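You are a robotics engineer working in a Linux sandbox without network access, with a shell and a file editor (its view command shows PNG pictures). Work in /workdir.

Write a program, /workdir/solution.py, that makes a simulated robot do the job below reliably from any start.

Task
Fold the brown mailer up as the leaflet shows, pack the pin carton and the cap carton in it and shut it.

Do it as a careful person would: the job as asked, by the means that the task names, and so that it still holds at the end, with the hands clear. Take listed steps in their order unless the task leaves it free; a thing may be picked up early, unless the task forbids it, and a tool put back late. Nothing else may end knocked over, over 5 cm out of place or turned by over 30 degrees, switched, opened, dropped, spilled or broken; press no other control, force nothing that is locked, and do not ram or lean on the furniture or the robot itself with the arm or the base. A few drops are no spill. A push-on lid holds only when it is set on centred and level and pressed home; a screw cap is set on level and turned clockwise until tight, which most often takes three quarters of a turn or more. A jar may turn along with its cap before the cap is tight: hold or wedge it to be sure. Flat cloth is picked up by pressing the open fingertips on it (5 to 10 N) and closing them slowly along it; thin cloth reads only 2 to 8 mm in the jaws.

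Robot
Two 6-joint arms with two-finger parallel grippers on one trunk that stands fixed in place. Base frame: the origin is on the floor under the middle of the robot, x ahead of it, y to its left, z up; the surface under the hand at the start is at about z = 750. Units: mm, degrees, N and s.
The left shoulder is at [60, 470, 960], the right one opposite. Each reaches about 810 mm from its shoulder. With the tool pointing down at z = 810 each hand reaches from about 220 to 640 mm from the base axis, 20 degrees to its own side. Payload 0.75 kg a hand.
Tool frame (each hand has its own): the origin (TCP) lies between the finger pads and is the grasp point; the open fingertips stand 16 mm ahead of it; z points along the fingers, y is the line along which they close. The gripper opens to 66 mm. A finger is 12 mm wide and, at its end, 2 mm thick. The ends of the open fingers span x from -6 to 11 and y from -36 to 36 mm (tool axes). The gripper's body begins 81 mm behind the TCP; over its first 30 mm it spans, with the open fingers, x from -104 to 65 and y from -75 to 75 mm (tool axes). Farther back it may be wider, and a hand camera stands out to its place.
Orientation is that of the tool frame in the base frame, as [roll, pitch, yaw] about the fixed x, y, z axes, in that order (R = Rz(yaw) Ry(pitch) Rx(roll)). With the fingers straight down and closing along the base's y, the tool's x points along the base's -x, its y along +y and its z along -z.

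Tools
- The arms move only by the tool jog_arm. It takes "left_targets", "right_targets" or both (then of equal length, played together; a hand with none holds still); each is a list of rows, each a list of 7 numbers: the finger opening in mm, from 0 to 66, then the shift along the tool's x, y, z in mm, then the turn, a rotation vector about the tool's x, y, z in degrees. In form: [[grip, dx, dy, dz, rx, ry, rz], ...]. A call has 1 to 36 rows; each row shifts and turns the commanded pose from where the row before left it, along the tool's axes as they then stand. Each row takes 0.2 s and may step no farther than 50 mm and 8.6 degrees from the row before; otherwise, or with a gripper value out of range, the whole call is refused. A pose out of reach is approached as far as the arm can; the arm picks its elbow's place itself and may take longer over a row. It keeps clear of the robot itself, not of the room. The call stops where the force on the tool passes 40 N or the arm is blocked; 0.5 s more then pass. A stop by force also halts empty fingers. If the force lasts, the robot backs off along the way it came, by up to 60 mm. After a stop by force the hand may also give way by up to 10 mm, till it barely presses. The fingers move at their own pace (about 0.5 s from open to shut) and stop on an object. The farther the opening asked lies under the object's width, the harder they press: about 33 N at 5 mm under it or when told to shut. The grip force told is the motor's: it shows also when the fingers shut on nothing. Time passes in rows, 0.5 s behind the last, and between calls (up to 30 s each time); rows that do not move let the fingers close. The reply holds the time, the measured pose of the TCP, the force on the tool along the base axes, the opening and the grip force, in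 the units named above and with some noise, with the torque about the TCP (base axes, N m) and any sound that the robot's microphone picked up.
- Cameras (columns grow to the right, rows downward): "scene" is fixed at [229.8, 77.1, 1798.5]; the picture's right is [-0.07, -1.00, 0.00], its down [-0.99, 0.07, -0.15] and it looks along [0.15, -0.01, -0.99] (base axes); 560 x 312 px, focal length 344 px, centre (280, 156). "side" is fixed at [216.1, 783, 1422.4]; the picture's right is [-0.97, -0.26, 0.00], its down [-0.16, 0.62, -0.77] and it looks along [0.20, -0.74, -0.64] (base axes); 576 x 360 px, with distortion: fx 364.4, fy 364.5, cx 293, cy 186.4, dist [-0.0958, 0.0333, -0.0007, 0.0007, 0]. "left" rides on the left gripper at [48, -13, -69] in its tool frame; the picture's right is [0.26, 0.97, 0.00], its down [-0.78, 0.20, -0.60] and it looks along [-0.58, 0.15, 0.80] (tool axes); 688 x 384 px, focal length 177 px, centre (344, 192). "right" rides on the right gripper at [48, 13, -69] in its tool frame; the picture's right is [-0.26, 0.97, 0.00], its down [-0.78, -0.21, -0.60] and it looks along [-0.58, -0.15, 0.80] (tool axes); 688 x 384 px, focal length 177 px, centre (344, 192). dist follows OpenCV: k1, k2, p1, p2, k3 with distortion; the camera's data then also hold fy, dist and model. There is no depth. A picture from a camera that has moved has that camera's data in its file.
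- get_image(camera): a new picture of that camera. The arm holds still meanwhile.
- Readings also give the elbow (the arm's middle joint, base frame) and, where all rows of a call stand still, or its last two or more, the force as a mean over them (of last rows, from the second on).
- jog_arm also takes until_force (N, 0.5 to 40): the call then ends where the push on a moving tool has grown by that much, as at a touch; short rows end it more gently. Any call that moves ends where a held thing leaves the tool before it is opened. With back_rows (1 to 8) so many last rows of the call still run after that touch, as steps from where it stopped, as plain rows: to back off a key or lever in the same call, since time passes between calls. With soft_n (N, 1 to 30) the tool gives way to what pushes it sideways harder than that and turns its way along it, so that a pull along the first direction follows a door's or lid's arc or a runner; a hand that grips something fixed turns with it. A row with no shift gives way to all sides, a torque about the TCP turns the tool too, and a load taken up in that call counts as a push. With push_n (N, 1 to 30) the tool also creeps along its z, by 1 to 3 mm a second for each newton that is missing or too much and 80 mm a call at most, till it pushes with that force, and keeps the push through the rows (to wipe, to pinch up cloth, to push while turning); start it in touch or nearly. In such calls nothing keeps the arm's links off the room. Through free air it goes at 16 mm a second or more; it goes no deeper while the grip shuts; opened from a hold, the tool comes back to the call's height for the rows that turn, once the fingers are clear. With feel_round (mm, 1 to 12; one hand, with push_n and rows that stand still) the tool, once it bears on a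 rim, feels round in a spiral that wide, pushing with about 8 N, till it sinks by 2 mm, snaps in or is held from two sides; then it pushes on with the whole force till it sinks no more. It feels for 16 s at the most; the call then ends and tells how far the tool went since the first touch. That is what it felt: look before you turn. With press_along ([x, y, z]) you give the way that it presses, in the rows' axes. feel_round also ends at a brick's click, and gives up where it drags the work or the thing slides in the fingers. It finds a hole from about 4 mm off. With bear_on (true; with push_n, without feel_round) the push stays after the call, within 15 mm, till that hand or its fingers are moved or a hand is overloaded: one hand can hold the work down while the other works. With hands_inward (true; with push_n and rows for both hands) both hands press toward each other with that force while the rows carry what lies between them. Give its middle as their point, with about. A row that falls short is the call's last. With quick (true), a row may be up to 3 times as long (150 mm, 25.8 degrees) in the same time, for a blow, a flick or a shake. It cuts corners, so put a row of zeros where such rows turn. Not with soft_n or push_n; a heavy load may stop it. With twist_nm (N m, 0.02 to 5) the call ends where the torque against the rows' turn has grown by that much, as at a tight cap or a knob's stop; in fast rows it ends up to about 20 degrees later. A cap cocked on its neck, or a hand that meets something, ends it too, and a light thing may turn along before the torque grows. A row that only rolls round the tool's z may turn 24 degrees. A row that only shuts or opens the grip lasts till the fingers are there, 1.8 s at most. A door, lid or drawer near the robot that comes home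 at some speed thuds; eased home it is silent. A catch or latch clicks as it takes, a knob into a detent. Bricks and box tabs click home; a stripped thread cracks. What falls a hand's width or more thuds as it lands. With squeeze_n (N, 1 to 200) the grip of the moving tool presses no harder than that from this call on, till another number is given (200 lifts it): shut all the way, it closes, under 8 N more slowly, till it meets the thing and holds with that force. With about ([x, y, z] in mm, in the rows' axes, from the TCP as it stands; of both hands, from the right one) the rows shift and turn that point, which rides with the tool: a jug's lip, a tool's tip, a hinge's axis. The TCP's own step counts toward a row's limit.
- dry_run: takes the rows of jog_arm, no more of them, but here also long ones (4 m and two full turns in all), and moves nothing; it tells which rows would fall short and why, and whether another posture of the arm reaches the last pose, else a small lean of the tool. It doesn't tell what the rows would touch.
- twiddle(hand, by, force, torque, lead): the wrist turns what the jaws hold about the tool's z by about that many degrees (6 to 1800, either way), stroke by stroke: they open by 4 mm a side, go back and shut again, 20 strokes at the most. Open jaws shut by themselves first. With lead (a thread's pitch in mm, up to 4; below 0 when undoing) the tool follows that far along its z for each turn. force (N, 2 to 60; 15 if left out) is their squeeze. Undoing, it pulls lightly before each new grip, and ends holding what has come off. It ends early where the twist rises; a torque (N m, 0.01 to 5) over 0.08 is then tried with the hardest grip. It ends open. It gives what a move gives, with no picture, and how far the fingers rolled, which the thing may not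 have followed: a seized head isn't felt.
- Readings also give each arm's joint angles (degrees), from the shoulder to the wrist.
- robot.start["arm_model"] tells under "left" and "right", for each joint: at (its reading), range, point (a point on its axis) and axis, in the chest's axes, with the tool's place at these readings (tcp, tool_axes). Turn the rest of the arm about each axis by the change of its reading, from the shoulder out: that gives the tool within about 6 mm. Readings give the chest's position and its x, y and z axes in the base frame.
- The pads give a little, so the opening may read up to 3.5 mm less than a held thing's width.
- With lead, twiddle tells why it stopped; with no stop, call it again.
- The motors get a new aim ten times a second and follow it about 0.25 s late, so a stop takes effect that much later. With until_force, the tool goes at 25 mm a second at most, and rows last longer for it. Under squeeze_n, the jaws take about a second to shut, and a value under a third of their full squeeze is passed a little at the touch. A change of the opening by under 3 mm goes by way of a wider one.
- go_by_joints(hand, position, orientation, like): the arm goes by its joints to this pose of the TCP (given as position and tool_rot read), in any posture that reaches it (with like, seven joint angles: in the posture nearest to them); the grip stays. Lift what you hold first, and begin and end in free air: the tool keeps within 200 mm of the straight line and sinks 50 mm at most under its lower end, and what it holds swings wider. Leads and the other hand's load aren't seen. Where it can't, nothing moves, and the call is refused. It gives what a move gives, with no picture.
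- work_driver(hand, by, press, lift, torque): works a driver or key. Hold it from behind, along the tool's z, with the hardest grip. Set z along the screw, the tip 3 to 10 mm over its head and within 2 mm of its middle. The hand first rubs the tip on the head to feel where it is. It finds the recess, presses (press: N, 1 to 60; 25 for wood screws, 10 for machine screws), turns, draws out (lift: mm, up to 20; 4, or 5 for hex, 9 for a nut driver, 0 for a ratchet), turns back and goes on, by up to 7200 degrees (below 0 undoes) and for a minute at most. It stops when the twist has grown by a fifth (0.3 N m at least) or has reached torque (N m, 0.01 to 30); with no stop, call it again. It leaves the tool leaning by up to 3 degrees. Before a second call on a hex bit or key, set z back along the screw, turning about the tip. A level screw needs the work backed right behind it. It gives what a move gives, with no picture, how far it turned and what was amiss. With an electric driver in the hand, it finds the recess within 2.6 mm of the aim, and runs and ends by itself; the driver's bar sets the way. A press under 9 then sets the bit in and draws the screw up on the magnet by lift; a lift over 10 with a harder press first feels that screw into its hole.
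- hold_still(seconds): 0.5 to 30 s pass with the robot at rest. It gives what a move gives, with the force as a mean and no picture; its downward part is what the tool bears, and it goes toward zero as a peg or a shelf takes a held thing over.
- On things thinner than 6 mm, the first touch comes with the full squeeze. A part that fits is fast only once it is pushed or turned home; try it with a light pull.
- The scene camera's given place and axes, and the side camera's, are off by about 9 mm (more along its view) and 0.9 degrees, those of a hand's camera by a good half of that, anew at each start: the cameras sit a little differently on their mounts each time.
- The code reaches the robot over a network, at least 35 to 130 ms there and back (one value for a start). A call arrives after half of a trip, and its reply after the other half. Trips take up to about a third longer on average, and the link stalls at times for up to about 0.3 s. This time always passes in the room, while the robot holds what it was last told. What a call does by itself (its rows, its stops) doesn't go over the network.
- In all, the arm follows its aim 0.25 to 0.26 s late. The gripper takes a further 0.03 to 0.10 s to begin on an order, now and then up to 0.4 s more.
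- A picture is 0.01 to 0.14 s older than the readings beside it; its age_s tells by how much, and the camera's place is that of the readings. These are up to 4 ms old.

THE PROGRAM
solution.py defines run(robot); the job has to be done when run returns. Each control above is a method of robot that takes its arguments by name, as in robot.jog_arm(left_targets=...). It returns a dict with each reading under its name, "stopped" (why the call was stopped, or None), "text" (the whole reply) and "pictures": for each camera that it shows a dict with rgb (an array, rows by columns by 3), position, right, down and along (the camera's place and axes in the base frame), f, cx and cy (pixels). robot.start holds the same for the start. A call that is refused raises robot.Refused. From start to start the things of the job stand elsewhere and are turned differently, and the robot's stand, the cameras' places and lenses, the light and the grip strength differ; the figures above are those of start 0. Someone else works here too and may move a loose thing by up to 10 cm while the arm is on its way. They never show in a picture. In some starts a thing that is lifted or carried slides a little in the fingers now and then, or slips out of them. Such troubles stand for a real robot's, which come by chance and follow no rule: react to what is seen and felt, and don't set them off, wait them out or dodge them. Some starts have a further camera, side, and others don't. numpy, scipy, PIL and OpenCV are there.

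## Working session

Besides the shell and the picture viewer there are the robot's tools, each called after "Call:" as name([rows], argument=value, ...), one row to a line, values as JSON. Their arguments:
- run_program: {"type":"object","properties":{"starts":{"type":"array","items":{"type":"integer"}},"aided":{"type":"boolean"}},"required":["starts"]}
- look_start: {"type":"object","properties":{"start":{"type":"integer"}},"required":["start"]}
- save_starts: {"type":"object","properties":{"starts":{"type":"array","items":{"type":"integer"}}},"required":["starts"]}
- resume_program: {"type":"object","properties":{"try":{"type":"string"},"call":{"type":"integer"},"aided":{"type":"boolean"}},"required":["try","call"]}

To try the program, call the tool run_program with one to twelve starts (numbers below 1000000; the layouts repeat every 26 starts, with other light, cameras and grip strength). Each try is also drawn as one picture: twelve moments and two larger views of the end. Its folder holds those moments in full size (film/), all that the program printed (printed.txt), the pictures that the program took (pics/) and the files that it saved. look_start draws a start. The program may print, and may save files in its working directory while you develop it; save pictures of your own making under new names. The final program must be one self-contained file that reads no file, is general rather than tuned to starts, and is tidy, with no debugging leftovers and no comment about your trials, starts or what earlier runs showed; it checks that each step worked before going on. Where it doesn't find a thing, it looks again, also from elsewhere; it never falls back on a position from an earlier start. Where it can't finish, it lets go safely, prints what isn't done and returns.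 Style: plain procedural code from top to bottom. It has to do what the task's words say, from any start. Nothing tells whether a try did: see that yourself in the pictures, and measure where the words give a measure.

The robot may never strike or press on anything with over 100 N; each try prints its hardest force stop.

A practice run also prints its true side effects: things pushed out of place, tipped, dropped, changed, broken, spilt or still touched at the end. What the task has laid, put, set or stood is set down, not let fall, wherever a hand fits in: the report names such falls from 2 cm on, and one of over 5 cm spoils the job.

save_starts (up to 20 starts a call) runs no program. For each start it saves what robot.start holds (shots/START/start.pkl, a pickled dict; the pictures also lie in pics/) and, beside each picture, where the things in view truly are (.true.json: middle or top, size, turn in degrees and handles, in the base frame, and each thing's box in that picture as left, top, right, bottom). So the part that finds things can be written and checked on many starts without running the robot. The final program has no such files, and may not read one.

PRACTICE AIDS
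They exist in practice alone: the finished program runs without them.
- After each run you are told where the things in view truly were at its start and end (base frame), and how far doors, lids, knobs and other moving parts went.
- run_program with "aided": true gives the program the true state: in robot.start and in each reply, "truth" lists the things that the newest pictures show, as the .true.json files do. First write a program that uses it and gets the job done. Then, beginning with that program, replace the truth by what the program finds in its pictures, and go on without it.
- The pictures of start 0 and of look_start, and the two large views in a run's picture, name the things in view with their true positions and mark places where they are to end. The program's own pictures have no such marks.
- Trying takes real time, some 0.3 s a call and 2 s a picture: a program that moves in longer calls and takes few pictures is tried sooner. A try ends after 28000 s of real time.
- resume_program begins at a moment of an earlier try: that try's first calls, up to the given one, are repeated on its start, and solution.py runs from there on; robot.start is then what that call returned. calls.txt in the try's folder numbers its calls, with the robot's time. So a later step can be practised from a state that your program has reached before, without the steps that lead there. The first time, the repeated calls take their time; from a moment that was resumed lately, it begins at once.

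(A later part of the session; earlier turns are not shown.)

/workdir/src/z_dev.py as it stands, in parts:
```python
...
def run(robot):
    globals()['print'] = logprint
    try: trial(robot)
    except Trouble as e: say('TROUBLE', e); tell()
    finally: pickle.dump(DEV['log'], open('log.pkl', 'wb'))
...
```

Call:
run_program(starts=[1,3,7,10,13,17,20,22], aided=true)

```text
start 1: the program ran to its end; ended at 1272 s after 507 calls; force stops 0; side effects: none; picture: runs/062_start1/film.png
truly, at the start (base frame, mm): brown mailer middle [306.0, 10.0, 751.0], turned -125.0 degrees; pin carton middle [358.0, 284.0, 758.0], turned 51.0 degrees; brown mailer inside top [309.0, 8.0, 753.0], turned -125.0 degrees; cap carton middle [309.0, -301.0, 759.0], turned -175.0 degrees; brown mailer right lid wing middle [381.0, -163.0, 751.0], turned to 0.0 degrees (shut 90.0, open 0.0); brown mailer right back ear middle [310.0, -124.0, 751.0], turned to 0.0 degrees (shut 90.0, open 0.0); brown mailer lid middle [437.0, -82.0, 751.0], turned to -0.0 degrees (shut 90.0, open 0.0); brown mailer back wall middle [372.0, -37.0, 751.0], turned to -0.0 degrees (shut 90.0, open 0.0); brown mailer tuck flap middle [500.0, -125.0, 751.0], turned to -0.0 degrees (shut 90.0, open 0.0); brown mailer right outer wall middle [238.0, -87.0, 751.0], turned to -0.0 degrees (shut 90.0, open 0.0); brown mailer right wall top middle [220.0, -114.0, 751.0], turned to -0.0 degrees (shut 90.0, open 0.0); brown mailer left lid wing middle [494.0, -1.0, 751.0], turned to 0.0 degrees (shut 90.0, open 0.0); brown mailer right inner wall middle [201.0, -140.0, 751.0], turned to -0.0 degrees (shut 90.0, open 0.0); brown mailer left back ear middle [433.0, 52.0, 751.0], turned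 to 0.0 degrees (shut 90.0, open 0.0); brown mailer right front ear middle [179.0, -33.0, 751.0], turned to -0.0 degrees (shut 90.0, open 0.0); brown mailer front wall middle [240.0, 56.0, 751.0], turned to 0.0 degrees (shut 90.0, open 0.0)
truly, at the end (base frame, mm): brown mailer middle [380.0, -12.0, 751.0], turned -89.0 degrees; pin carton middle [379.0, 28.0, 761.0], turned 9.0 degrees; brown mailer inside top [384.0, -12.0, 753.0], turned -89.0 degrees; cap carton middle [379.0, -41.0, 762.0], turned 178.0 degrees; green plug middle [295.0, -555.0, 757.0], turned -90.0 degrees; red plug middle [367.0, -555.0, 757.0], turned -90.0 degrees; white plug middle [331.0, -633.0, 757.0], turned -90.0 degrees; black plug middle [439.0, -553.0, 757.0], turned -90.0 degrees; blue plug middle [403.0, -635.0, 757.0], turned -90.0 degrees; yellow plug middle [475.0, -635.0, 757.0], turned -90.0 degrees
truly, parts that move: brown mailer right lid wing turns from 90 (shut) to 0 (open) degrees: 0 at the start, 0 to 148.1 on the way, 88.1 at the end; brown mailer right back ear turns from 90 (shut) to 0 (open) degrees: 0 at the start, -23.3 to 143.7 on the way, 89.5 at the end; brown mailer lid turns from 90 (shut) to 0 (open) degrees: -0 at the start, -0.7 to 85.3 on the way, 53 at the end; brown mailer back wall turns from 90 (shut) to 0 (open) degrees: -0 at the start, -0.1 to 146.3 on the way, 91.3 at the end; brown mailer tuck flap turns from 90 (shut) to 0 (open) degrees: -0 at the start, -0.2 to 132.2 on the way, 62 at the end; brown mailer right outer wall turns from 90 (shut) to 0 (open) degrees: -0 at the start, -1 to 90.4 on the way, 89.7 at the end; brown mailer right wall top turns from 90 (shut) to 0 (open) degrees: -0 at the start, -1.2 to 89.7 on the way, 75.6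 at the end; brown mailer left lid wing turns from 90 (shut) to 0 (open) degrees: 0 at the start, -0.4 to 151.5 on the way, 90.1 at the end
SUMMARY step 13 t 1271.5 real 1841 ['9:a carton slipped out of the fingers', '13:it does not stay shut', '13:it does not stay shut'] [-2 3 1 y1]

start 3: the program ran to its end; ended at 1255 s after 502 calls; force stops 0; side effects: none; picture: runs/062_start3/film.png
truly, at the start (base frame, mm): brown mailer middle [359.0, -51.0, 751.0], turned -94.0 degrees; pin carton middle [306.0, 294.0, 758.0], turned 57.0 degrees; brown mailer inside top [363.0, -51.0, 753.0], turned -94.0 degrees; cap carton middle [465.0, -283.0, 759.0], turned 7.0 degrees; brown mailer left wall top middle [368.0, 99.0, 751.0], turned to -0.0 degrees (shut 90.0, open 0.0); brown mailer right wall top middle [349.0, -202.0, 751.0], turned to -0.0 degrees (shut 90.0, open 0.0); brown mailer left inner wall middle [370.0, 131.0, 751.0], turned to -0.0 degrees (shut 90.0, open 0.0); brown mailer left outer wall middle [366.0, 67.0, 751.0], turned to -0.0 degrees (shut 90.0, open 0.0); brown mailer right inner wall middle [347.0, -234.0, 751.0], turned to -0.0 degrees (shut 90.0, open 0.0); brown mailer right outer wall middle [351.0, -169.0, 751.0], turned to -0.0 degrees (shut 90.0, open 0.0); brown mailer left front ear middle [286.0, 61.0, 751.0], turned to -0.0 degrees (shut 90.0, open 0.0); brown mailer right back ear middle [431.0, -163.0, 751.0], turned to 0.0 degrees (shut 90.0, open 0.0); brown mailer right front ear middle [273.0, -153.0, 751.0], turned to -0.0 degrees (shut 90.0, open 0.0); brown mailer left back ear middle [445.0, 51.0, 751.0], turned to 0.0 degrees (shut 90.0, open 0.0); brown mailer front wall middle [278.0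, -46.0, 751.0], turned to 0.0 degrees (shut 90.0, open 0.0); brown mailer right lid wing middle [513.0, -160.0, 751.0], turned to 0.0 degrees (shut 90.0, open 0.0)
truly, at the end (base frame, mm): brown mailer middle [309.0, 1.0, 751.0], turned -101.0 degrees; pin carton middle [321.0, 39.0, 761.0], turned -9.0 degrees; brown mailer inside top [313.0, 0.0, 753.0], turned -101.0 degrees; cap carton middle [311.0, -33.0, 762.0], turned -7.0 degrees; green plug middle [295.0, -555.0, 757.0], turned -90.0 degrees; red plug middle [367.0, -555.0, 757.0], turned -90.0 degrees; white plug middle [331.0, -633.0, 757.0], turned -90.0 degrees; black plug middle [439.0, -553.0, 757.0], turned -90.0 degrees; blue plug middle [403.0, -635.0, 757.0], turned -90.0 degrees; yellow plug middle [475.0, -635.0, 757.0], turned -90.0 degrees
truly, parts that move: brown mailer left wall top turns from 90 (shut) to 0 (open) degrees: -0 at the start, -0.8 to 98 on the way, 81.6 at the end; brown mailer right wall top turns from 90 (shut) to 0 (open) degrees: -0 at the start, -0.8 to 98.3 on the way, 74.8 at the end; brown mailer left inner wall turns from 90 (shut) to 0 (open) degrees: -0 at the start, -0.8 to 114.1 on the way, 97.6 at the end; brown mailer left outer wall turns from 90 (shut) to 0 (open) degrees: -0 at the start, -0.2 to 90.4 on the way, 89.6 at the end; brown mailer right inner wall turns from 90 (shut) to 0 (open) degrees: -0 at the start, -0.5 to 120.3 on the way, 104.2 at the end; brown mailer right outer wall turns from 90 (shut) to 0 (open) degrees: -0 at the start, -1.4 to 90.4 on the way, 89.7 at the end; brown mailer left front ear turns from 90 (shut) to 0 (open) degrees: -0 at the start, -7.6 to 142.9 on the way, 89.4 at the end; brown mailer right back ear turns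 from 90 (shut) to 0 (open) degrees: 0 at the start, -22.9 to 144.1 on the way, 89.5 at the end
SUMMARY step 13 t 1254.7 real 1859 ['1:a carton slipped out of the fingers', '13:it does not stay shut'] [1 -4 1 y-1]

start 7: the program ran to its end; ended at 591 s after 251 calls; force stops 0; side effects: none; picture: runs/062_start7/film.png
truly, at the start (base frame, mm): brown mailer middle [321.0, -55.0, 751.0], turned -124.0 degrees; pin carton middle [410.0, 285.0, 758.0], turned 26.0 degrees; brown mailer inside top [324.0, -57.0, 753.0], turned -124.0 degrees; cap carton middle [319.0, -334.0, 759.0], turned -172.0 degrees; brown mailer right lid wing middle [399.0, -226.0, 751.0], turned to 0.0 degrees (shut 90.0, open 0.0); brown mailer right back ear middle [327.0, -188.0, 751.0], turned to 0.0 degrees (shut 90.0, open 0.0); brown mailer lid middle [454.0, -145.0, 751.0], turned to -0.0 degrees (shut 90.0, open 0.0); brown mailer back wall middle [388.0, -100.0, 751.0], turned to -0.0 degrees (shut 90.0, open 0.0); brown mailer tuck flap middle [517.0, -187.0, 751.0], turned to -0.0 degrees (shut 90.0, open 0.0); brown mailer right outer wall middle [255.0, -152.0, 751.0], turned to -0.0 degrees (shut 90.0, open 0.0); brown mailer right wall top middle [236.0, -179.0, 751.0], turned to -0.0 degrees (shut 90.0, open 0.0); brown mailer right inner wall middle [219.0, -206.0, 751.0], turned to -0.0 degrees (shut 90.0, open 0.0); brown mailer left front ear middle [315.0, 79.0, 751.0], turned to -0.0 degrees (shut 90.0, open 0.0); brown mailer left lid wing middle [509.0, -63.0, 751.0], turned to 0.0 degrees (shut 90.0, open 0.0); brown mailer front wall middle [254.0, -9.0, 751.0], turned to 0.0 degrees (shut 90.0, open 0.0); brown mailer left back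 ear middle [447.0, -10.0, 751.0], turned to 0.0 degrees (shut 90.0, open 0.0)
truly, at the end (base frame, mm): brown mailer middle [397.0, 0.0, 751.0], turned -93.0 degrees; pin carton middle [541.0, 308.0, 758.0], turned 41.0 degrees; brown mailer inside top [401.0, 0.0, 753.0], turned -93.0 degrees; cap carton middle [471.0, -324.0, 759.0], turned 141.0 degrees; green plug middle [295.0, -605.0, 757.0], turned -90.0 degrees; red plug middle [367.0, -605.0, 757.0], turned -90.0 degrees; black plug middle [439.0, -603.0, 757.0], turned -90.0 degrees; white plug middle [331.0, -683.0, 757.0], turned -90.0 degrees; blue plug middle [403.0, -685.0, 757.0], turned -90.0 degrees; yellow plug middle [475.0, -685.0, 757.0], turned -90.0 degrees; brown mailer right inner wall middle [388.0, -182.0, 752.0], turned to 0.2 degrees (shut 90.0, open 0.0); brown mailer left inner wall middle [406.0, 183.0, 752.0], turned to -0.0 degrees (shut 90.0, open 0.0); brown mailer right wall top middle [390.0, -151.0, 752.0], turned to 0.1 degrees (shut 90.0, open 0.0)
truly, parts that move: brown mailer right lid wing turns from 90 (shut) to 0 (open) degrees: 0 at the start, 0 to 66.1 on the way, 13 at the end; brown mailer right back ear turns from 90 (shut) to 0 (open) degrees: 0 at the start, -20.8 to 0.1 on the way, -7.9 at the end; brown mailer lid turns from 90 (shut) to 0 (open) degrees: -0 at the start, -0.1 to 1.2 on the way, -0.1 at the end; brown mailer back wall turns from 90 (shut) to 0 (open) degrees: -0 at the start, -0.1 to 145.4 on the way, 76.5 at the end; brown mailer tuck flap turns from 90 (shut) to 0 (open) degrees: -0 at the start, -0 to 0.2 on the way, 0.1 at the end; brown mailer right outer wall turns from 90 (shut) to 0 (open) degrees: -0 at the start, -1.3 to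 0.4 on the way, 0.1 at the end; brown mailer right wall top turns from 90 (shut) to 0 (open) degrees: -0 at the start, -1 to 0.1 on the way, 0.1 at the end; brown mailer right inner wall turns from 90 (shut) to 0 (open) degrees: -0 at the start, -0.6 to 0.3 on the way, 0.2 at the end
SUMMARY step 4 t 591.1 real 908 ['4:the front wall does not stand', '4:the front wall does not stand'] [-4 5 1 y0]

start 10: the program ran to its end; ended at 467 s after 201 calls; force stops 2, the hardest at 40 N; side effects: none; picture: runs/062_start10/film.png
truly, at the start (base frame, mm): brown mailer middle [361.0, 147.0, 751.0], turned -116.0 degrees; pin carton middle [364.0, 397.0, 758.0], turned 87.0 degrees; brown mailer inside top [365.0, 146.0, 753.0], turned -116.0 degrees; cap carton middle [528.0, -188.0, 759.0], turned -79.0 degrees; blue plug middle [403.0, -535.0, 757.0], turned -90.0 degrees; white plug middle [331.0, -533.0, 757.0], turned -90.0 degrees; yellow plug middle [475.0, -535.0, 757.0], turned -90.0 degrees; red plug middle [367.0, -455.0, 757.0], turned -90.0 degrees; black plug middle [439.0, -453.0, 757.0], turned -90.0 degrees; green plug middle [295.0, -455.0, 757.0], turned -90.0 degrees; brown mailer left front ear middle [337.0, 279.0, 751.0], turned to -0.0 degrees (shut 90.0, open 0.0); brown mailer left wall top middle [428.0, 283.0, 751.0], turned to -0.0 degrees (shut 90.0, open 0.0); brown mailer left inner wall middle [442.0, 312.0, 751.0], turned to -0.0 degrees (shut 90.0, open 0.0); brown mailer left outer wall middle [413.0, 253.0, 751.0], turned to -0.0 degrees (shut 90.0, open 0.0); brown mailer front wall middle [289.0, 183.0, 751.0], turned to 0.0 degrees (shut 90.0, open 0.0); brown mailer left back ear middle [480.0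, 209.0, 751.0], turned to 0.0 degrees (shut 90.0, open 0.0)
truly, at the end (base frame, mm): brown mailer middle [377.0, -12.0, 751.0], turned -94.0 degrees; pin carton middle [485.0, 389.0, 758.0], turned 40.0 degrees; brown mailer inside top [381.0, -12.0, 753.0], turned -94.0 degrees; cap carton middle [494.0, -319.0, 759.0], turned -40.0 degrees; white plug middle [331.0, -533.0, 757.0], turned -90.0 degrees; green plug middle [295.0, -455.0, 757.0], turned -90.0 degrees; red plug middle [367.0, -455.0, 757.0], turned -90.0 degrees; blue plug middle [403.0, -535.0, 757.0], turned -90.0 degrees; black plug middle [439.0, -453.0, 757.0], turned -90.0 degrees; yellow plug middle [475.0, -535.0, 757.0], turned -90.0 degrees; brown mailer right inner wall middle [364.0, -194.0, 752.0], turned to -0.0 degrees (shut 90.0, open 0.0); brown mailer left inner wall middle [391.0, 171.0, 752.0], turned to -0.0 degrees (shut 90.0, open 0.0); brown mailer right wall top middle [366.0, -162.0, 752.0], turned to 0.0 degrees (shut 90.0, open 0.0)
truly, parts that move: brown mailer left front ear turns from 90 (shut) to 0 (open) degrees: -0 at the start, -10.2 to 3.4 on the way, -1 at the end; brown mailer left wall top turns from 90 (shut) to 0 (open) degrees: -0 at the start, -0 to 2.7 on the way, 0.1 at the end; brown mailer left inner wall turns from 90 (shut) to 0 (open) degrees: -0 at the start, -0 to -0 on the way, -0 at the end; brown mailer left outer wall turns from 90 (shut) to 0 (open) degrees: -0 at the start, -0.2 to 3.5 on the way, 0.3 at the end; brown mailer front wall turns from 90 (shut) to 0 (open) degrees: 0 at the start, 0 to 139.7 on the way, 82.8 at the end; brown mailer left back ear turns from 90 (shut) to 0 (open) degrees: 0 at the start, -19.9 to 0.2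 on the way, -7.9 at the end; brown mailer right outer wall turns from 90 (shut) to 0 (open) degrees: -0 at the start, -1.5 to 0.2 on the way, 0.1 at the end; brown mailer right wall top turns from 90 (shut) to 0 (open) degrees: -0 at the start, -1.4 to -0 on the way, 0 at the end
SUMMARY step 5 t 466.9 real 740 ['5:stopped in row 7 (right hand): the force on the to', '5:stopped in row 8 (right hand): the force on the to'] [0 -3 1 y-1]

start 13: the program ran to its end; ended at 121 s after 62 calls; force stops 0; side effects: none; picture: runs/062_start13/film.png
truly, at the start (base frame, mm): brown mailer middle [347.0, -62.0, 751.0], turned -83.0 degrees; pin carton middle [370.0, 231.0, 758.0], turned 174.0 degrees; brown mailer inside top [351.0, -61.0, 753.0], turned -83.0 degrees; cap carton middle [527.0, -260.0, 759.0], turned -106.0 degrees; brown mailer left front ear middle [254.0, 35.0, 751.0], turned to -0.0 degrees (shut 90.0, open 0.0); brown mailer left outer wall middle [332.0, 55.0, 751.0], turned to -0.0 degrees (shut 90.0, open 0.0); brown mailer left wall top middle [328.0, 88.0, 751.0], turned to -0.0 degrees (shut 90.0, open 0.0); brown mailer left inner wall middle [324.0, 120.0, 751.0], turned to -0.0 degrees (shut 90.0, open 0.0); brown mailer right front ear middle [282.0, -178.0, 751.0], turned to -0.0 degrees (shut 90.0, open 0.0); brown mailer front wall middle [267.0, -72.0, 751.0], turned to 0.0 degrees (shut 90.0, open 0.0); brown mailer left back ear middle [412.0, 55.0, 751.0], turned to 0.0 degrees (shut 90.0, open 0.0); brown mailer right outer wall middle [362.0, -179.0, 751.0], turned to -0.0 degrees (shut 90.0, open 0.0); brown mailer right wall top middle [366.0, -211.0, 751.0], turned to -0.0 degrees (shut 90.0,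 open 0.0); brown mailer right inner wall middle [370.0, -243.0, 751.0], turned to -0.0 degrees (shut 90.0, open 0.0); brown mailer back wall middle [427.0, -51.0, 751.0], turned to -0.0 degrees (shut 90.0, open 0.0); brown mailer right back ear middle [440.0, -158.0, 751.0], turned to 0.0 degrees (shut 90.0, open 0.0)
truly, at the end (base frame, mm): brown mailer middle [347.0, -62.0, 751.0], turned -83.0 degrees; pin carton middle [555.0, 269.0, 758.0], turned 89.0 degrees; brown mailer inside top [351.0, -61.0, 753.0], turned -83.0 degrees; cap carton middle [527.0, -260.0, 759.0], turned -106.0 degrees; green plug middle [345.0, -605.0, 757.0], turned -90.0 degrees; red plug middle [417.0, -605.0, 757.0], turned -90.0 degrees; white plug middle [381.0, -683.0, 757.0], turned -90.0 degrees; black plug middle [489.0, -603.0, 757.0], turned -90.0 degrees; blue plug middle [453.0, -685.0, 757.0], turned -90.0 degrees; yellow plug middle [525.0, -685.0, 757.0], turned -90.0 degrees; brown mailer right inner wall middle [370.0, -243.0, 751.0], turned to -0.0 degrees (shut 90.0, open 0.0); brown mailer right wall top middle [366.0, -211.0, 751.0], turned to -0.0 degrees (shut 90.0, open 0.0); brown mailer right front ear middle [282.0, -178.0, 751.0], turned to -0.0 degrees (shut 90.0, open 0.0); brown mailer right outer wall middle [362.0, -179.0, 751.0], turned to -0.0 degrees (shut 90.0, open 0.0)
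truly, parts that move: brown mailer left front ear turns from 90 (shut) to 0 (open) degrees: -0 at the start, -0 to -0 on the way, -0 at the end; brown mailer left outer wall turns from 90 (shut) to 0 (open) degrees: -0 at the start, -0 to -0 on the way, -0 at the end; brown mailer left wall top turns from 90 (shut) to 0 (open) degrees: -0 at the start, -0 to -0 on the way, -0 at the end; brown mailer left inner wall turns from 90 (shut) to 0 (open) degrees: -0 at the start, -0 to -0 on the way, -0 at the end; brown mailer right front ear turns from 90 (shut) to 0 (open) degrees: -0 at the start, -0 to -0 on the way, -0 at the end; brown mailer front wall turns from 90 (shut) to 0 (open) degrees: 0 at the start, 0 to 0 on the way, 0 at the end; brown mailer left back ear turns from 90 (shut) to 0 (open) degrees: 0 at the start, 0 to 0 on the way, 0 at the end; brown mailer right outer wall turns from 90 (shut) to 0 (open) degrees: -0 at the start, -0 to -0 on the way, -0 at the end
SUMMARY step 2 t 120.8 real 155 ['2:the cap carton is not to be seen', '2:the cap carton is not to be seen'] [-3 2 1 y0]

start 17: the program ran to its end; ended at 1400 s after 596 calls; force stops 0; side effects: none; picture: runs/062_start17/film.png
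truly, at the start (base frame, mm): brown mailer middle [386.0, 21.0, 751.0], turned -124.0 degrees; pin carton middle [605.0, 187.0, 758.0], turned -85.0 degrees; brown mailer inside top [390.0, 19.0, 753.0], turned -124.0 degrees; cap carton middle [337.0, -223.0, 759.0], turned -166.0 degrees; brown mailer left front ear middle [380.0, 155.0, 751.0], turned to -0.0 degrees (shut 90.0, open 0.0); brown mailer left outer wall middle [452.0, 119.0, 751.0], turned to -0.0 degrees (shut 90.0, open 0.0); brown mailer left wall top middle [470.0, 147.0, 751.0], turned to -0.0 degrees (shut 90.0, open 0.0); brown mailer left inner wall middle [488.0, 173.0, 751.0], turned to -0.0 degrees (shut 90.0, open 0.0); brown mailer front wall middle [319.0, 66.0, 751.0], turned to 0.0 degrees (shut 90.0, open 0.0); brown mailer left back ear middle [512.0, 66.0, 751.0], turned to 0.0 degrees (shut 90.0, open 0.0); brown mailer right wall top middle [303.0, -104.0, 751.0], turned to -0.0 degrees (shut 90.0, open 0.0); brown mailer back wall middle [454.0, -24.0, 751.0], turned to -0.0 degrees (shut 90.0, open 0.0); brown mailer right inner wall middle [285.0, -131.0, 751.0], turned to -0.0 degrees (shut 90.0, open 0.0); brown mailer right outer wall middle [321.0, -77.0, 751.0], turned to -0.0 degrees (shut 90.0, open 0.0); brown mailer right back ear middle [393.0, -112.0, 751.0], turned to 0.0 degrees (shut 90.0, open 0.0); brown mailer right front ear middle [261.0, -24.0, 751.0], turned to -0.0 degrees (shut 90.0, open 0.0)
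truly, at the end (base frame, mm): brown mailer middle [304.0, -3.0, 751.0], turned -107.0 degrees; pin carton middle [320.0, 30.0, 761.0], turned 161.0 degrees; brown mailer inside top [308.0, -4.0, 753.0], turned -107.0 degrees; cap carton middle [294.0, -33.0, 762.0], turned 158.0 degrees; green plug middle [345.0, -605.0, 757.0], turned -90.0 degrees; red plug middle [417.0, -605.0, 757.0], turned -90.0 degrees; white plug middle [381.0, -683.0, 757.0], turned -90.0 degrees; black plug middle [489.0, -603.0, 757.0], turned -90.0 degrees; blue plug middle [453.0, -685.0, 757.0], turned -90.0 degrees; yellow plug middle [525.0, -685.0, 757.0], turned -90.0 degrees
truly, parts that move: brown mailer left front ear turns from 90 (shut) to 0 (open) degrees: -0 at the start, -9.4 to 147.3 on the way, 89.4 at the end; brown mailer left outer wall turns from 90 (shut) to 0 (open) degrees: -0 at the start, -0.2 to 90.4 on the way, 89.6 at the end; brown mailer left wall top turns from 90 (shut) to 0 (open) degrees: -0 at the start, -0.4 to 98.6 on the way, 80.6 at the end; brown mailer left inner wall turns from 90 (shut) to 0 (open) degrees: -0 at the start, -0.5 to 109.3 on the way, 98.6 at the end; brown mailer front wall turns from 90 (shut) to 0 (open) degrees: 0 at the start, 0 to 139.3 on the way, 82.6 at the end; brown mailer left back ear turns from 90 (shut) to 0 (open) degrees: 0 at the start, -21.2 to 147 on the way, 89.5 at the end; brown mailer right wall top turns from 90 (shut) to 0 (open) degrees: -0 at the start, -2.1 to 86.1 on the way, 86.1 at the end; brown mailer back wall turns from 90 (shut) to 0 (open) degrees: -0 at the start, -0.1 to 145.5 on the way, 91.3 at the end
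SUMMARY step 13 t 1399.8 real 2200 ['8:its tab did not click home', '9:the pin carton caught on something', '13:it does not stay shut', '13:the lid caught on the box'] [-42 4 1 y-8]

start 20: the program ran to its end; ended at 862 s after 369 calls; force stops 2, the hardest at 40 N; side effects: none; picture: runs/062_start20/film.png
truly, at the start (base frame, mm): brown mailer middle [373.0, -95.0, 751.0], turned -100.0 degrees; pin carton middle [306.0, 253.0, 758.0], turned -84.0 degrees; brown mailer inside top [377.0, -96.0, 753.0], turned -100.0 degrees; cap carton middle [452.0, -442.0, 759.0], turned 51.0 degrees; brown mailer right inner wall middle [341.0, -275.0, 751.0], turned to -0.0 degrees (shut 90.0, open 0.0); brown mailer left front ear middle [314.0, 25.0, 751.0], turned to -0.0 degrees (shut 90.0, open 0.0); brown mailer right wall top middle [347.0, -244.0, 751.0], turned to -0.0 degrees (shut 90.0, open 0.0); brown mailer right back ear middle [433.0, -215.0, 751.0], turned to 0.0 degrees (shut 90.0, open 0.0); brown mailer right outer wall middle [353.0, -211.0, 751.0], turned to -0.0 degrees (shut 90.0, open 0.0); brown mailer left outer wall middle [394.0, 21.0, 751.0], turned to -0.0 degrees (shut 90.0, open 0.0); brown mailer right lid wing middle [514.0, -221.0, 751.0], turned to 0.0 degrees (shut 90.0, open 0.0); brown mailer left wall top middle [400.0, 53.0, 751.0], turned to -0.0 degrees (shut 90.0, open 0.0); brown mailer front wall middle [294.0, -81.0, 751.0], turned to 0.0 degrees (shut 90.0, open 0.0); brown mailer left inner wall middle [406.0, 85.0, 751.0], turned to -0.0 degrees (shut 90.0, open 0.0); brown mailer right front ear middle [276.0, -187.0, 751.0], turned to -0.0 degrees (shut 90.0, open 0.0); brown mailer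 left back ear middle [471.0, -4.0, 751.0], turned to 0.0 degrees (shut 90.0, open 0.0)
truly, at the end (base frame, mm): brown mailer middle [400.0, -175.0, 825.0], turned -18.0 degrees; pin carton middle [379.0, 28.0, 758.0], turned -178.0 degrees; brown mailer inside top [401.0, -175.0, 820.0], turned -18.0 degrees; cap carton middle [452.0, -442.0, 759.0], turned 51.0 degrees; green plug middle [345.0, -605.0, 757.0], turned -90.0 degrees; red plug middle [417.0, -605.0, 757.0], turned -90.0 degrees; white plug middle [381.0, -683.0, 757.0], turned -90.0 degrees; black plug middle [489.0, -603.0, 757.0], turned -90.0 degrees; blue plug middle [453.0, -685.0, 757.0], turned -90.0 degrees; yellow plug middle [525.0, -685.0, 757.0], turned -90.0 degrees; brown mailer front wall middle [414.0, -134.0, 866.0], turned to 88.9 degrees (shut 90.0, open 0.0); brown mailer right front ear middle [493.0, -168.0, 845.0], turned to 89.4 degrees (shut 90.0, open 0.0); brown mailer left front ear middle [331.0, -114.0, 845.0], turned to 89.4 degrees (shut 90.0, open 0.0); brown mailer right outer wall middle [493.0, -176.0, 816.0], turned to 89.6 degrees (shut 90.0, open 0.0); brown mailer right inner wall middle [487.0, -172.0, 816.0], turned to 99.2 degrees (shut 90.0, open 0.0); brown mailer left inner wall middle [333.0, -121.0, 816.0], turned to 94.3 degrees (shut 90.0, open 0.0)
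truly, parts that move: brown mailer right inner wall turns from 90 (shut) to 0 (open) degrees: -0 at the start, -0.5 to 113.1 on the way, 99.2 at the end; brown mailer left front ear turns from 90 (shut) to 0 (open) degrees: -0 at the start, -7.8 to 144.7 on the way, 89.4 at the end; brown mailer right wall top turns from 90 (shut) to 0 (open) degrees: -0 at the start, -0.9 to 98 on the way, 80 at the end; brown mailer right back ear turns from 90 (shut) to 0 (open) degrees: 0 at the start, -23.4 to 147.5 on the way, 89.4 at the end; brown mailer right outer wall turns from 90 (shut) to 0 (open) degrees: -0 at the start, -1.5 to 90.4 on the way, 89.6 at the end; brown mailer left outer wall turns from 90 (shut) to 0 (open) degrees: -0 at the start, -0.2 to 90.4 on the way, 89.5 at the end; brown mailer right lid wing turns from 90 (shut) to 0 (open) degrees: 0 at the start, 0 to 59.9 on the way, 8.6 at the end; brown mailer left wall top turns from 90 (shut) to 0 (open) degrees: -0 at the start, -0 to 98.7 on the way, 85 at the end
SUMMARY step 10 t 862.0 real 1324 ['5:stopped in row 8 (right hand): the force on the to', '6:stopped in row 9 (left hand): the force on the too', '10:the mailer is not seen as it should be', '10:the mailer is not seen as it should be'] [-13 -63 75 y51 t107] Lbe=90 Lfe=89 Lin=94 Lout=90 Rbe=89 Rfe=89 Rin=99 Rout=90 b=83 f=89

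start 22: the program ran to its end; ended at 869 s after 367 calls; force stops 0; side effects: none; picture: runs/062_start22/film.png
truly, at the start (base frame, mm): brown mailer middle [370.0, -129.0, 751.0], turned -109.0 degrees; pin carton middle [535.0, 178.0, 758.0], turned 156.0 degrees; brown mailer inside top [374.0, -130.0, 753.0], turned -109.0 degrees; cap carton middle [441.0, -466.0, 759.0], turned -136.0 degrees; brown mailer right back ear middle [410.0, -256.0, 751.0], turned to 0.0 degrees (shut 90.0, open 0.0); brown mailer right inner wall middle [310.0, -301.0, 751.0], turned to -0.0 degrees (shut 90.0, open 0.0); brown mailer right lid wing middle [490.0, -274.0, 751.0], turned to 0.0 degrees (shut 90.0, open 0.0); brown mailer left front ear middle [330.0, -1.0, 751.0], turned to -0.0 degrees (shut 90.0, open 0.0); brown mailer right wall top middle [321.0, -271.0, 751.0], turned to -0.0 degrees (shut 90.0, open 0.0); brown mailer right outer wall middle [332.0, -240.0, 751.0], turned to -0.0 degrees (shut 90.0, open 0.0); brown mailer front wall middle [294.0, -102.0, 751.0], turned to 0.0 degrees (shut 90.0, open 0.0); brown mailer left outer wall middle [409.0, -17.0, 751.0], turned to -0.0 degrees (shut 90.0, open 0.0); brown mailer left wall top middle [420.0, 14.0, 751.0], turned to -0.0 degrees (shut 90.0, open 0.0); brown mailer left inner wall middle [430.0, 44.0, 751.0], turned to -0.0 degrees (shut 90.0, open 0.0); brown mailer lid middle [522.0, -181.0, 751.0], turned to -0.0 degrees (shut 90.0, open 0.0); brown mailer back wall middle [447.0, -155.0, 751.0], turned to -0.0 degrees (shut 90.0, open 0.0)
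truly, at the end (base frame, mm): brown mailer middle [347.0, -152.0, 803.0], turned -75.0 degrees; pin carton middle [385.0, 32.0, 758.0], turned 1.0 degrees; brown mailer inside top [348.0, -152.0, 799.0], turned -75.0 degrees; cap carton middle [441.0, -466.0, 759.0], turned -136.0 degrees; green plug middle [345.0, -655.0, 757.0], turned -90.0 degrees; red plug middle [417.0, -655.0, 757.0], turned -90.0 degrees; white plug middle [381.0, -733.0, 757.0], turned -90.0 degrees; black plug middle [489.0, -653.0, 757.0], turned -90.0 degrees; brown mailer right front ear middle [396.0, -228.0, 834.0], turned to 86.0 degrees (shut 90.0, open 0.0); brown mailer right outer wall middle [398.0, -247.0, 804.0], turned to 56.3 degrees (shut 90.0, open 0.0); brown mailer right wall top middle [429.0, -254.0, 805.0], turned to 46.1 degrees (shut 90.0, open 0.0); blue plug middle [453.0, -735.0, 757.0], turned -90.0 degrees; brown mailer right inner wall middle [428.0, -224.0, 806.0], turned to 69.1 degrees (shut 90.0, open 0.0); brown mailer right back ear middle [398.0, -227.0, 774.0], turned to 87.7 degrees (shut 90.0, open 0.0); yellow plug middle [525.0, -735.0, 757.0], turned -90.0 degrees; brown mailer front wall middle [372.0, -145.0, 856.0], turned to 88.9 degrees (shut 90.0, open 0.0)
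truly, parts that move: brown mailer right back ear turns from 90 (shut) to 0 (open) degrees: 0 at the start, -22.1 to 148.6 on the way, 87.7 at the end; brown mailer right inner wall turns from 90 (shut) to 0 (open) degrees: -0 at the start, -0.6 to 120.2 on the way, 69.1 at the end; brown mailer right lid wing turns from 90 (shut) to 0 (open) degrees: 0 at the start, -0.1 to 97.5 on the way, 74.5 at the end; brown mailer left front ear turns from 90 (shut) to 0 (open) degrees: -0 at the start, -20.8 to 141.4 on the way, 89.5 at the end; brown mailer right wall top turns from 90 (shut) to 0 (open) degrees: -0 at the start, -1 to 82.8 on the way, 46.1 at the end; brown mailer right outer wall turns from 90 (shut) to 0 (open) degrees: -0 at the start, -1.1 to 90.4 on the way, 56.3 at the end; brown mailer front wall turns from 90 (shut) to 0 (open) degrees: 0 at the start, 0 to 143.8 on the way, 88.9 at the end; brown mailer left outer wall turns from 90 (shut) to 0 (open) degrees: -0 at the start, -0.2 to 90.4 on the way, 89.6 at the end
SUMMARY step 10 t 869.2 real 1345 ['10:the right hand cannot reach there', '10:the right hand cannot reach there'] [-31 -152 53 y15 t88] Rbe=88 Rfe=86 Rin=69 Rout=56 Rtop=46 f=89
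```

```bash
cd /workdir; for d in runs/062_*; do ls -ld --time-style=full-iso $d/film | awk '{print $7,$9}'; done
```

```text
23:43:27.858912559 runs/062_start1/film
23:24:15.175009343 runs/062_start10/film
23:14:22.903035941 runs/062_start13/film
23:48:50.874100306 runs/062_start17/film
23:34:40.926981241 runs/062_start20/film
23:35:02.330980280 runs/062_start22/film
23:43:37.875203987 runs/062_start3/film
23:27:05.155001709 runs/062_start7/film
```

```bash
cd /workdir && cat > lg <<'E'
#!/bin/bash
# lg run.start from-mark to-mark [hide-regex]
d=$(ls -d /workdir/runs/$(printf %03d ${1%.*})_start${1#*.})
awk -v a="== mark s$2 " -v b="== mark s$3 " -v f=$2 'BEGIN{p=(f<0)} index($0,b){p=0} p{print} index($0,a){p=1}' $d/log.txt | sed -E "s/ ?\b(${4:-XXX})=-?[0-9]+//g" | cut -c1-${W:-175}
E
chmod +x lg; H='[LR](be|fe|in|out|top)'; for s in 1 3; do echo "--- $s"; ./lg 62.$s 12 99 "$H"; done
```

```text
--- 1
448 LOC s+r (384.0 -3.1 -0.2) sh0.68 {b=87 f=90 Lw=90 lid=3 Rw=90 tuck=71} [-1 3 1 y0] Llidw=90 Rlidw=84 b=88 f=89 lid=2 tuck=72
450 LOC s (383.4 -2.8 -0.5) sh0.71 {b=87 f=89 lid=3 tuck=71} [0 3 1 y0] Llidw=90 Rlidw=84 b=88 f=89 lid=2 tuck=72
452 squared l(-6 88 41) e(1.8 3.2 -2.8) F(-0 1 -1) [1 -2 1 y0] Llidw=90 Rlidw=84 b=88 f=89 lid=2 tuck=72
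453 above l(-7 87 74) e(0.9 2.6 -2.4) F(-1 1 1) [1 0 1 y0] Llidw=90 Rlidw=84 b=88 f=89 lid=2 tuck=72
454 ridge l(-9 86 66) e(-0.7 1.7 -1.3) F(1 -1 13) [1 0 2 y0] Llidw=90 b=88 f=89 lid=2 tuck=72
456 LOC s+r (385.1 -7.5 -0.1) sh0.71 {b=87 f=90 Lw=90 lid=2 Rw=90 tuck=71} [-1 3 2 y0] Llidw=90 b=88 f=89 lid=2 tuck=72
458 round r(41 -25 149) e(0.8 -0.1 -0.9) F(3 1 -1) [-1 3 1 y0] Llidw=90 Rlidw=84 b=88 f=89 lid=4 tuck=72
459 4 80 r(38 -26 147) e(4.5 -1.4 1.3) F(4 1 1) [-1 3 1 y0] Llidw=90 Rlidw=84 b=88 f=89 lid=8 tuck=84
460 14 94 r(22 -25 142) e(3.0 0.3 5.4) F(2 2 2) [-1 3 1 y0] Llidw=90 Rlidw=84 b=90 f=89 lid=10 tuck=96
461 25 104 r(12 -25 133) e(5.3 -0.3 6.5) F(2 4 3) [-2 3 1 y-1] Llidw=90 Rlidw=84 b=91 f=89 lid=15 tuck=111
462 40 108 r(-4 -26 118) e(4.5 -1.4 6.3) F(-1 -3 1) [-3 3 1 y-1] Llidw=90 Rlidw=86 f=89 lid=28 tuck=116
463 52 110 r(-12 -26 104) e(4.6 -1.2 7.2) F(0 -1 2) [-12 2 1 y-2] Llidw=90 Rlidw=87 f=89 lid=34 tuck=129
464 61 110 r(-18 -25 92) e(3.8 -0.2 6.7) F(0 1 3) [-13 2 1 y-2] Llidw=90 Rlidw=88 f=89 lid=44 tuck=132
465 70 110 r(-21 -24 80) e(3.7 0.7 6.8) F(-0 0 3) g42.1 [-12 2 1 y-1] Llidw=90 Rlidw=88 f=89 lid=54 tuck=131
466 82 r(-5 -13 78) e(7.6 -3.2 6.7) F(0 -2 2) [-13 4 1 y-1] Llidw=90 Rlidw=88 f=89 lid=69 tuck=78
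467 90 r(-9 -12 66) e(4.1 -2.5 4.7) F(-1 -2 5) [-15 3 1 y-2] Llidw=90 Rlidw=89 f=89 lid=83 tuck=59
470 end [-15 3 1 y-2] Llidw=90 Rlidw=88 b=91 f=89 lid=51 tuck=66
475 LOC s+r (373.2 -8.2 -1.3) sh0.70 {b=92 f=87 Lw=90 lid=46 Rw=90 tuck=88} [-2 2 1 y0] Llidw=90 Rlidw=88 b=91 f=89 lid=51 tuck=66
!! shut the lid: it does not stay shut
475  [-2 2 1 y0] Llidw=90 Rlidw=88 b=91 f=89 lid=51 tuck=66
481 LOC s+r (373.5 -8.0 -1.5) sh0.70 {b=92 f=86 Lw=89 lid=46 Rw=90 tuck=88} [-3 2 1 y0] Llidw=90 Rlidw=88 b=91 f=89 lid=51 tuck=66
483 LOC s (370.5 -7.8 -1.9) sh0.72 {b=90 f=86 lid=45 tuck=88} [0 2 1 y1] Llidw=90 Rlidw=88 b=91 f=89 lid=51 tuck=66
485 squared l(-7 88 41) e(1.4 3.3 -2.8) F(0 1 -2) [1 -2 1 y0] Llidw=90 Rlidw=88 b=91 f=89 lid=51 tuck=66
486 above l(-9 86 75) e(-0.6 1.1 -0.9) F(-1 0 1) [1 0 1 y0] Llidw=90 Rlidw=88 b=91 f=89 lid=51 tuck=66
487 ridge l(-10 86 65) e(-1.6 1.9 -2.3) F(0 -0 11) [1 0 1 y0] Llidw=90 Rlidw=88 b=91 f=89 lid=51 tuck=66
489 LOC s+r (373.5 -12.3 -1.5) sh0.71 {b=92 f=86 Lw=89 lid=46 Rw=90 tuck=88} [-3 2 1 y0] Llidw=90 Rlidw=88 b=91 f=89 lid=51 tuck=66
491 round r(-23 -25 108) e(-0.0 0.2 1.8) F(0 0 -0) [-3 2 1 y0] Llidw=90 Rlidw=88 f=89 lid=51 tuck=68
492 52 110 r(-25 -23 95) e(-3.2 2.1 -1.9) F(-0 2 1) [2 1 1 y2] Llidw=90 Rlidw=88 f=89 lid=58 tuck=92
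493 61 110 r(-28 -23 86) e(-1.3 1.5 0.1) F(-0 -1 -0) [5 1 1 y3] Llidw=90 Rlidw=88 f=89 lid=65 tuck=88
494 70 110 r(-31 -24 75) e(-2.0 1.2 1.9) F(-0 -0 0) [5 1 1 y3] Llidw=90 Rlidw=88 f=89 lid=72 tuck=86
495 82 r(-14 -11 74) e(3.1 -1.0 3.6) F(-1 -3 1) [5 1 1 y3] Llidw=90 Rlidw=89 f=89 lid=79 tuck=75
496 90 r(-15 -11 66) e(2.5 -1.0 4.8) F(-2 -4 6) [5 1 1 y3] Llidw=90 Rlidw=89 f=89 lid=85 tuck=46
499 end [5 1 1 y3] Llidw=90 Rlidw=88 b=91 f=90 lid=53 tuck=62
504 LOC s+r (382.4 -15.1 0.4) sh0.69 {b=92 f=87 Lw=89 lid=49 Rw=90 tuck=88} [-2 3 1 y1] Llidw=90 Rlidw=88 b=91 f=90 lid=53 tuck=62
!! shut the lid: it does not stay shut
504  [-2 3 1 y1] Llidw=90 Rlidw=88 b=91 f=90 lid=53 tuck=62
GAVE UP 13 shut the lid
--- 3
440 LOC s+r (377.4 5.3 -2.4) sh0.81 {b=87 f=90 Lw=83 Rw=91 tuck=70} [2 -4 1 y-1] Llidw=85 Rlidw=90 b=86 f=88 tuck=71
442 LOC s (377.2 5.4 -2.3) sh0.92 {b=87 f=87 tuck=70} [2 -4 1 y-1] Llidw=85 Rlidw=90 b=86 f=88 tuck=71
444 squared l(-9 90 40) e(-0.6 4.6 -3.7) F(-1 0 -1) [2 -4 1 y-1] Llidw=85 b=86 f=88 tuck=71
445 above l(-9 88 73) e(-0.7 3.3 -3.1) F(-1 0 -1) [2 -3 1 y-1] Llidw=85 Rlidw=90 b=86 f=88 tuck=71
446 ridge l(-16 93 46) e(-8.2 8.8 -21.7) F(2 0 -0) [2 -4 1 y-1] Llidw=85 Rlidw=90 b=86 f=88 tuck=71
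448 LOC s+r (377.4 5.5 -2.4) sh0.85 {b=87 f=90 Lw=83 Rw=91 tuck=70} [2 -5 1 y-1] Llidw=85 Rlidw=90 b=86 f=88 tuck=71
450 round r(46 -26 151) e(0.5 -1.2 0.4) F(-2 -1 -0) [2 -4 1 y-1] Llidw=85 Rlidw=90 b=86 f=88 lid=1 tuck=71
451 4 80 r(38 -27 148) e(4.0 -2.2 2.6) F(1 -0 0) [1 -5 1 y-2] Llidw=85 Rlidw=90 b=87 f=88 lid=7 tuck=82
452 14 94 r(24 -26 143) e(4.0 -0.7 5.8) F(1 -0 1) [1 -5 1 y-2] Llidw=85 Rlidw=90 b=89 f=88 lid=10 tuck=97
453 25 104 r(12 -26 133) e(5.0 -1.4 6.7) F(1 0 3) [-3 -5 1 y-4] Llidw=85 Rlidw=90 b=91 f=88 lid=11 tuck=115
454 40 108 r(-2 -25 120) e(5.8 0.2 8.3) F(3 3 4) [-6 -4 1 y-5] Llidw=85 Rlidw=90 b=91 f=88 lid=21 tuck=124
455 52 110 r(-12 -24 108) e(3.9 1.1 11.1) F(-1 -1 2) [-35 -2 1 y-2] Llidw=85 Rlidw=90 b=91 lid=9 tuck=133
456 61 110 r(-17 -25 94) e(3.8 0.4 8.9) F(2 2 3) [-35 -2 1 y-2] Llidw=85 Rlidw=90 b=91 lid=19 tuck=128
457 70 110 r(-18 -25 83) e(6.0 0.2 9.6) F(1 1 4) [-35 -2 1 y-2] Llidw=85 Rlidw=90 b=91 lid=27 tuck=122
458 82 r(-1 -14 81) e(11.0 -3.6 9.9) F(-0 -5 2) [-46 0 1 y-6] Llidw=85 Rlidw=90 b=91 lid=12 tuck=76
459 90 r(1 -14 70) e(14.2 -3.6 8.2) F(5 4 11) [-47 0 1 y-6] Llidw=85 Rlidw=90 b=91 lid=6 tuck=88
462 end [-53 -1 1 y-6] Llidw=85 Rlidw=90 b=91 f=88 lid=8 tuck=59
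467 LOC s+r (323.4 7.7 -7.2) sh0.79 {b=90 f=89 Lw=83 lid=9 Rw=91 tuck=88} [2 -3 1 y-1] Llidw=85 Rlidw=90 b=91 f=88 lid=8 tuck=59
!! shut the lid: it does not stay shut
467  [2 -3 1 y-1] Llidw=85 Rlidw=90 b=91 f=88 lid=8 tuck=59
473 LOC s+r (323.3 7.3 -7.3) sh0.81 {b=89 f=90 Lw=82 lid=11 Rw=92 tuck=88} [2 -3 1 y-1] Llidw=85 Rlidw=90 b=91 f=88 lid=8 tuck=59
475 LOC s (322.7 7.7 -7.4) sh0.86 {b=88 f=86 lid=11 tuck=88} [3 -3 1 y-1] Llidw=85 Rlidw=90 b=91 f=88 lid=8 tuck=59
477 squared l(-8 88 42) e(0.1 2.8 -2.4) F(-0 2 1) [3 -5 1 y-1] Llidw=85 Rlidw=90 b=91 f=88 lid=8 tuck=59
478 above l(-9 87 73) e(-1.2 2.0 -3.0) F(-2 1 -0) [3 -3 1 y-1] Llidw=85 Rlidw=90 b=91 f=88 lid=8 tuck=59
479 ridge l(-10 86 65) e(-2.1 1.4 -2.7) F(1 0 13) [3 -3 1 y-1] Llidw=85 Rlidw=90 b=91 f=88 lid=8 tuck=59
481 LOC s+r (323.8 6.2 -7.8) sh0.74 {b=89 f=90 Lw=82 lid=11 Rw=92 tuck=88} [2 -4 1 y0] Llidw=85 Rlidw=90 b=91 f=88 lid=8 tuck=59
483 round r(24 -26 141) e(1.1 -1.2 0.4) F(-1 -0 -0) [2 -4 1 y0] Llidw=85 Rlidw=90 b=91 f=88 lid=14 tuck=79
484 14 94 r(19 -25 139) e(1.4 0.3 2.4) F(1 0 2) [2 -4 1 y0] Llidw=85 Rlidw=90 b=91 f=88 lid=15 tuck=96
485 25 104 r(8 -25 130) e(3.4 0.0 3.1) F(0 2 0) [1 -4 1 y-1] Llidw=85 Rlidw=90 f=88 lid=19 tuck=110
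486 40 108 r(-5 -27 115) e(5.0 -1.6 3.4) F(-0 -3 1) [-10 -6 1 y-3] Llidw=85 Rlidw=90 b=91 lid=22 tuck=128
487 52 110 r(-13 -24 105) e(6.1 0.7 7.9) F(0 -1 3) [-12 -5 1 y-3] Llidw=86 Rlidw=90 f=88 lid=31 tuck=134
488 61 110 r(-21 -23 91) e(2.5 1.6 5.5) F(0 1 3) [-13 -5 1 y-3] Llidw=88 Rlidw=90 f=88 lid=44 tuck=134
489 70 110 r(-24 -23 78) e(2.6 2.1 5.1) F(1 -0 3) [-13 -5 1 y-3] Llidw=88 Rlidw=90 f=88 lid=55 tuck=136
490 82 r(-8 -10 75) e(6.3 -0.4 4.1) F(1 -1 2) [-13 -5 1 y-3] Llidw=88 Rlidw=90 f=87 lid=72 tuck=102
491 90 r(-12 -11 60) e(3.5 -1.4 -1.0) F(1 -0 3) [-14 -5 1 y-3] Llidw=89 Rlidw=90 f=87 lid=90 tuck=90
494 end [-14 -5 1 y-3] Llidw=89 Rlidw=90 b=91 f=87 lid=90 tuck=90
499 LOC s+r (308.6 4.8 -10.1) sh0.92 {b=91 f=89 Lw=82 lid=89 Rw=92 tuck=88} [1 -4 1 y-1] Llidw=89 Rlidw=90 b=91 f=87 lid=90 tuck=90
== mark s13 call 499
```

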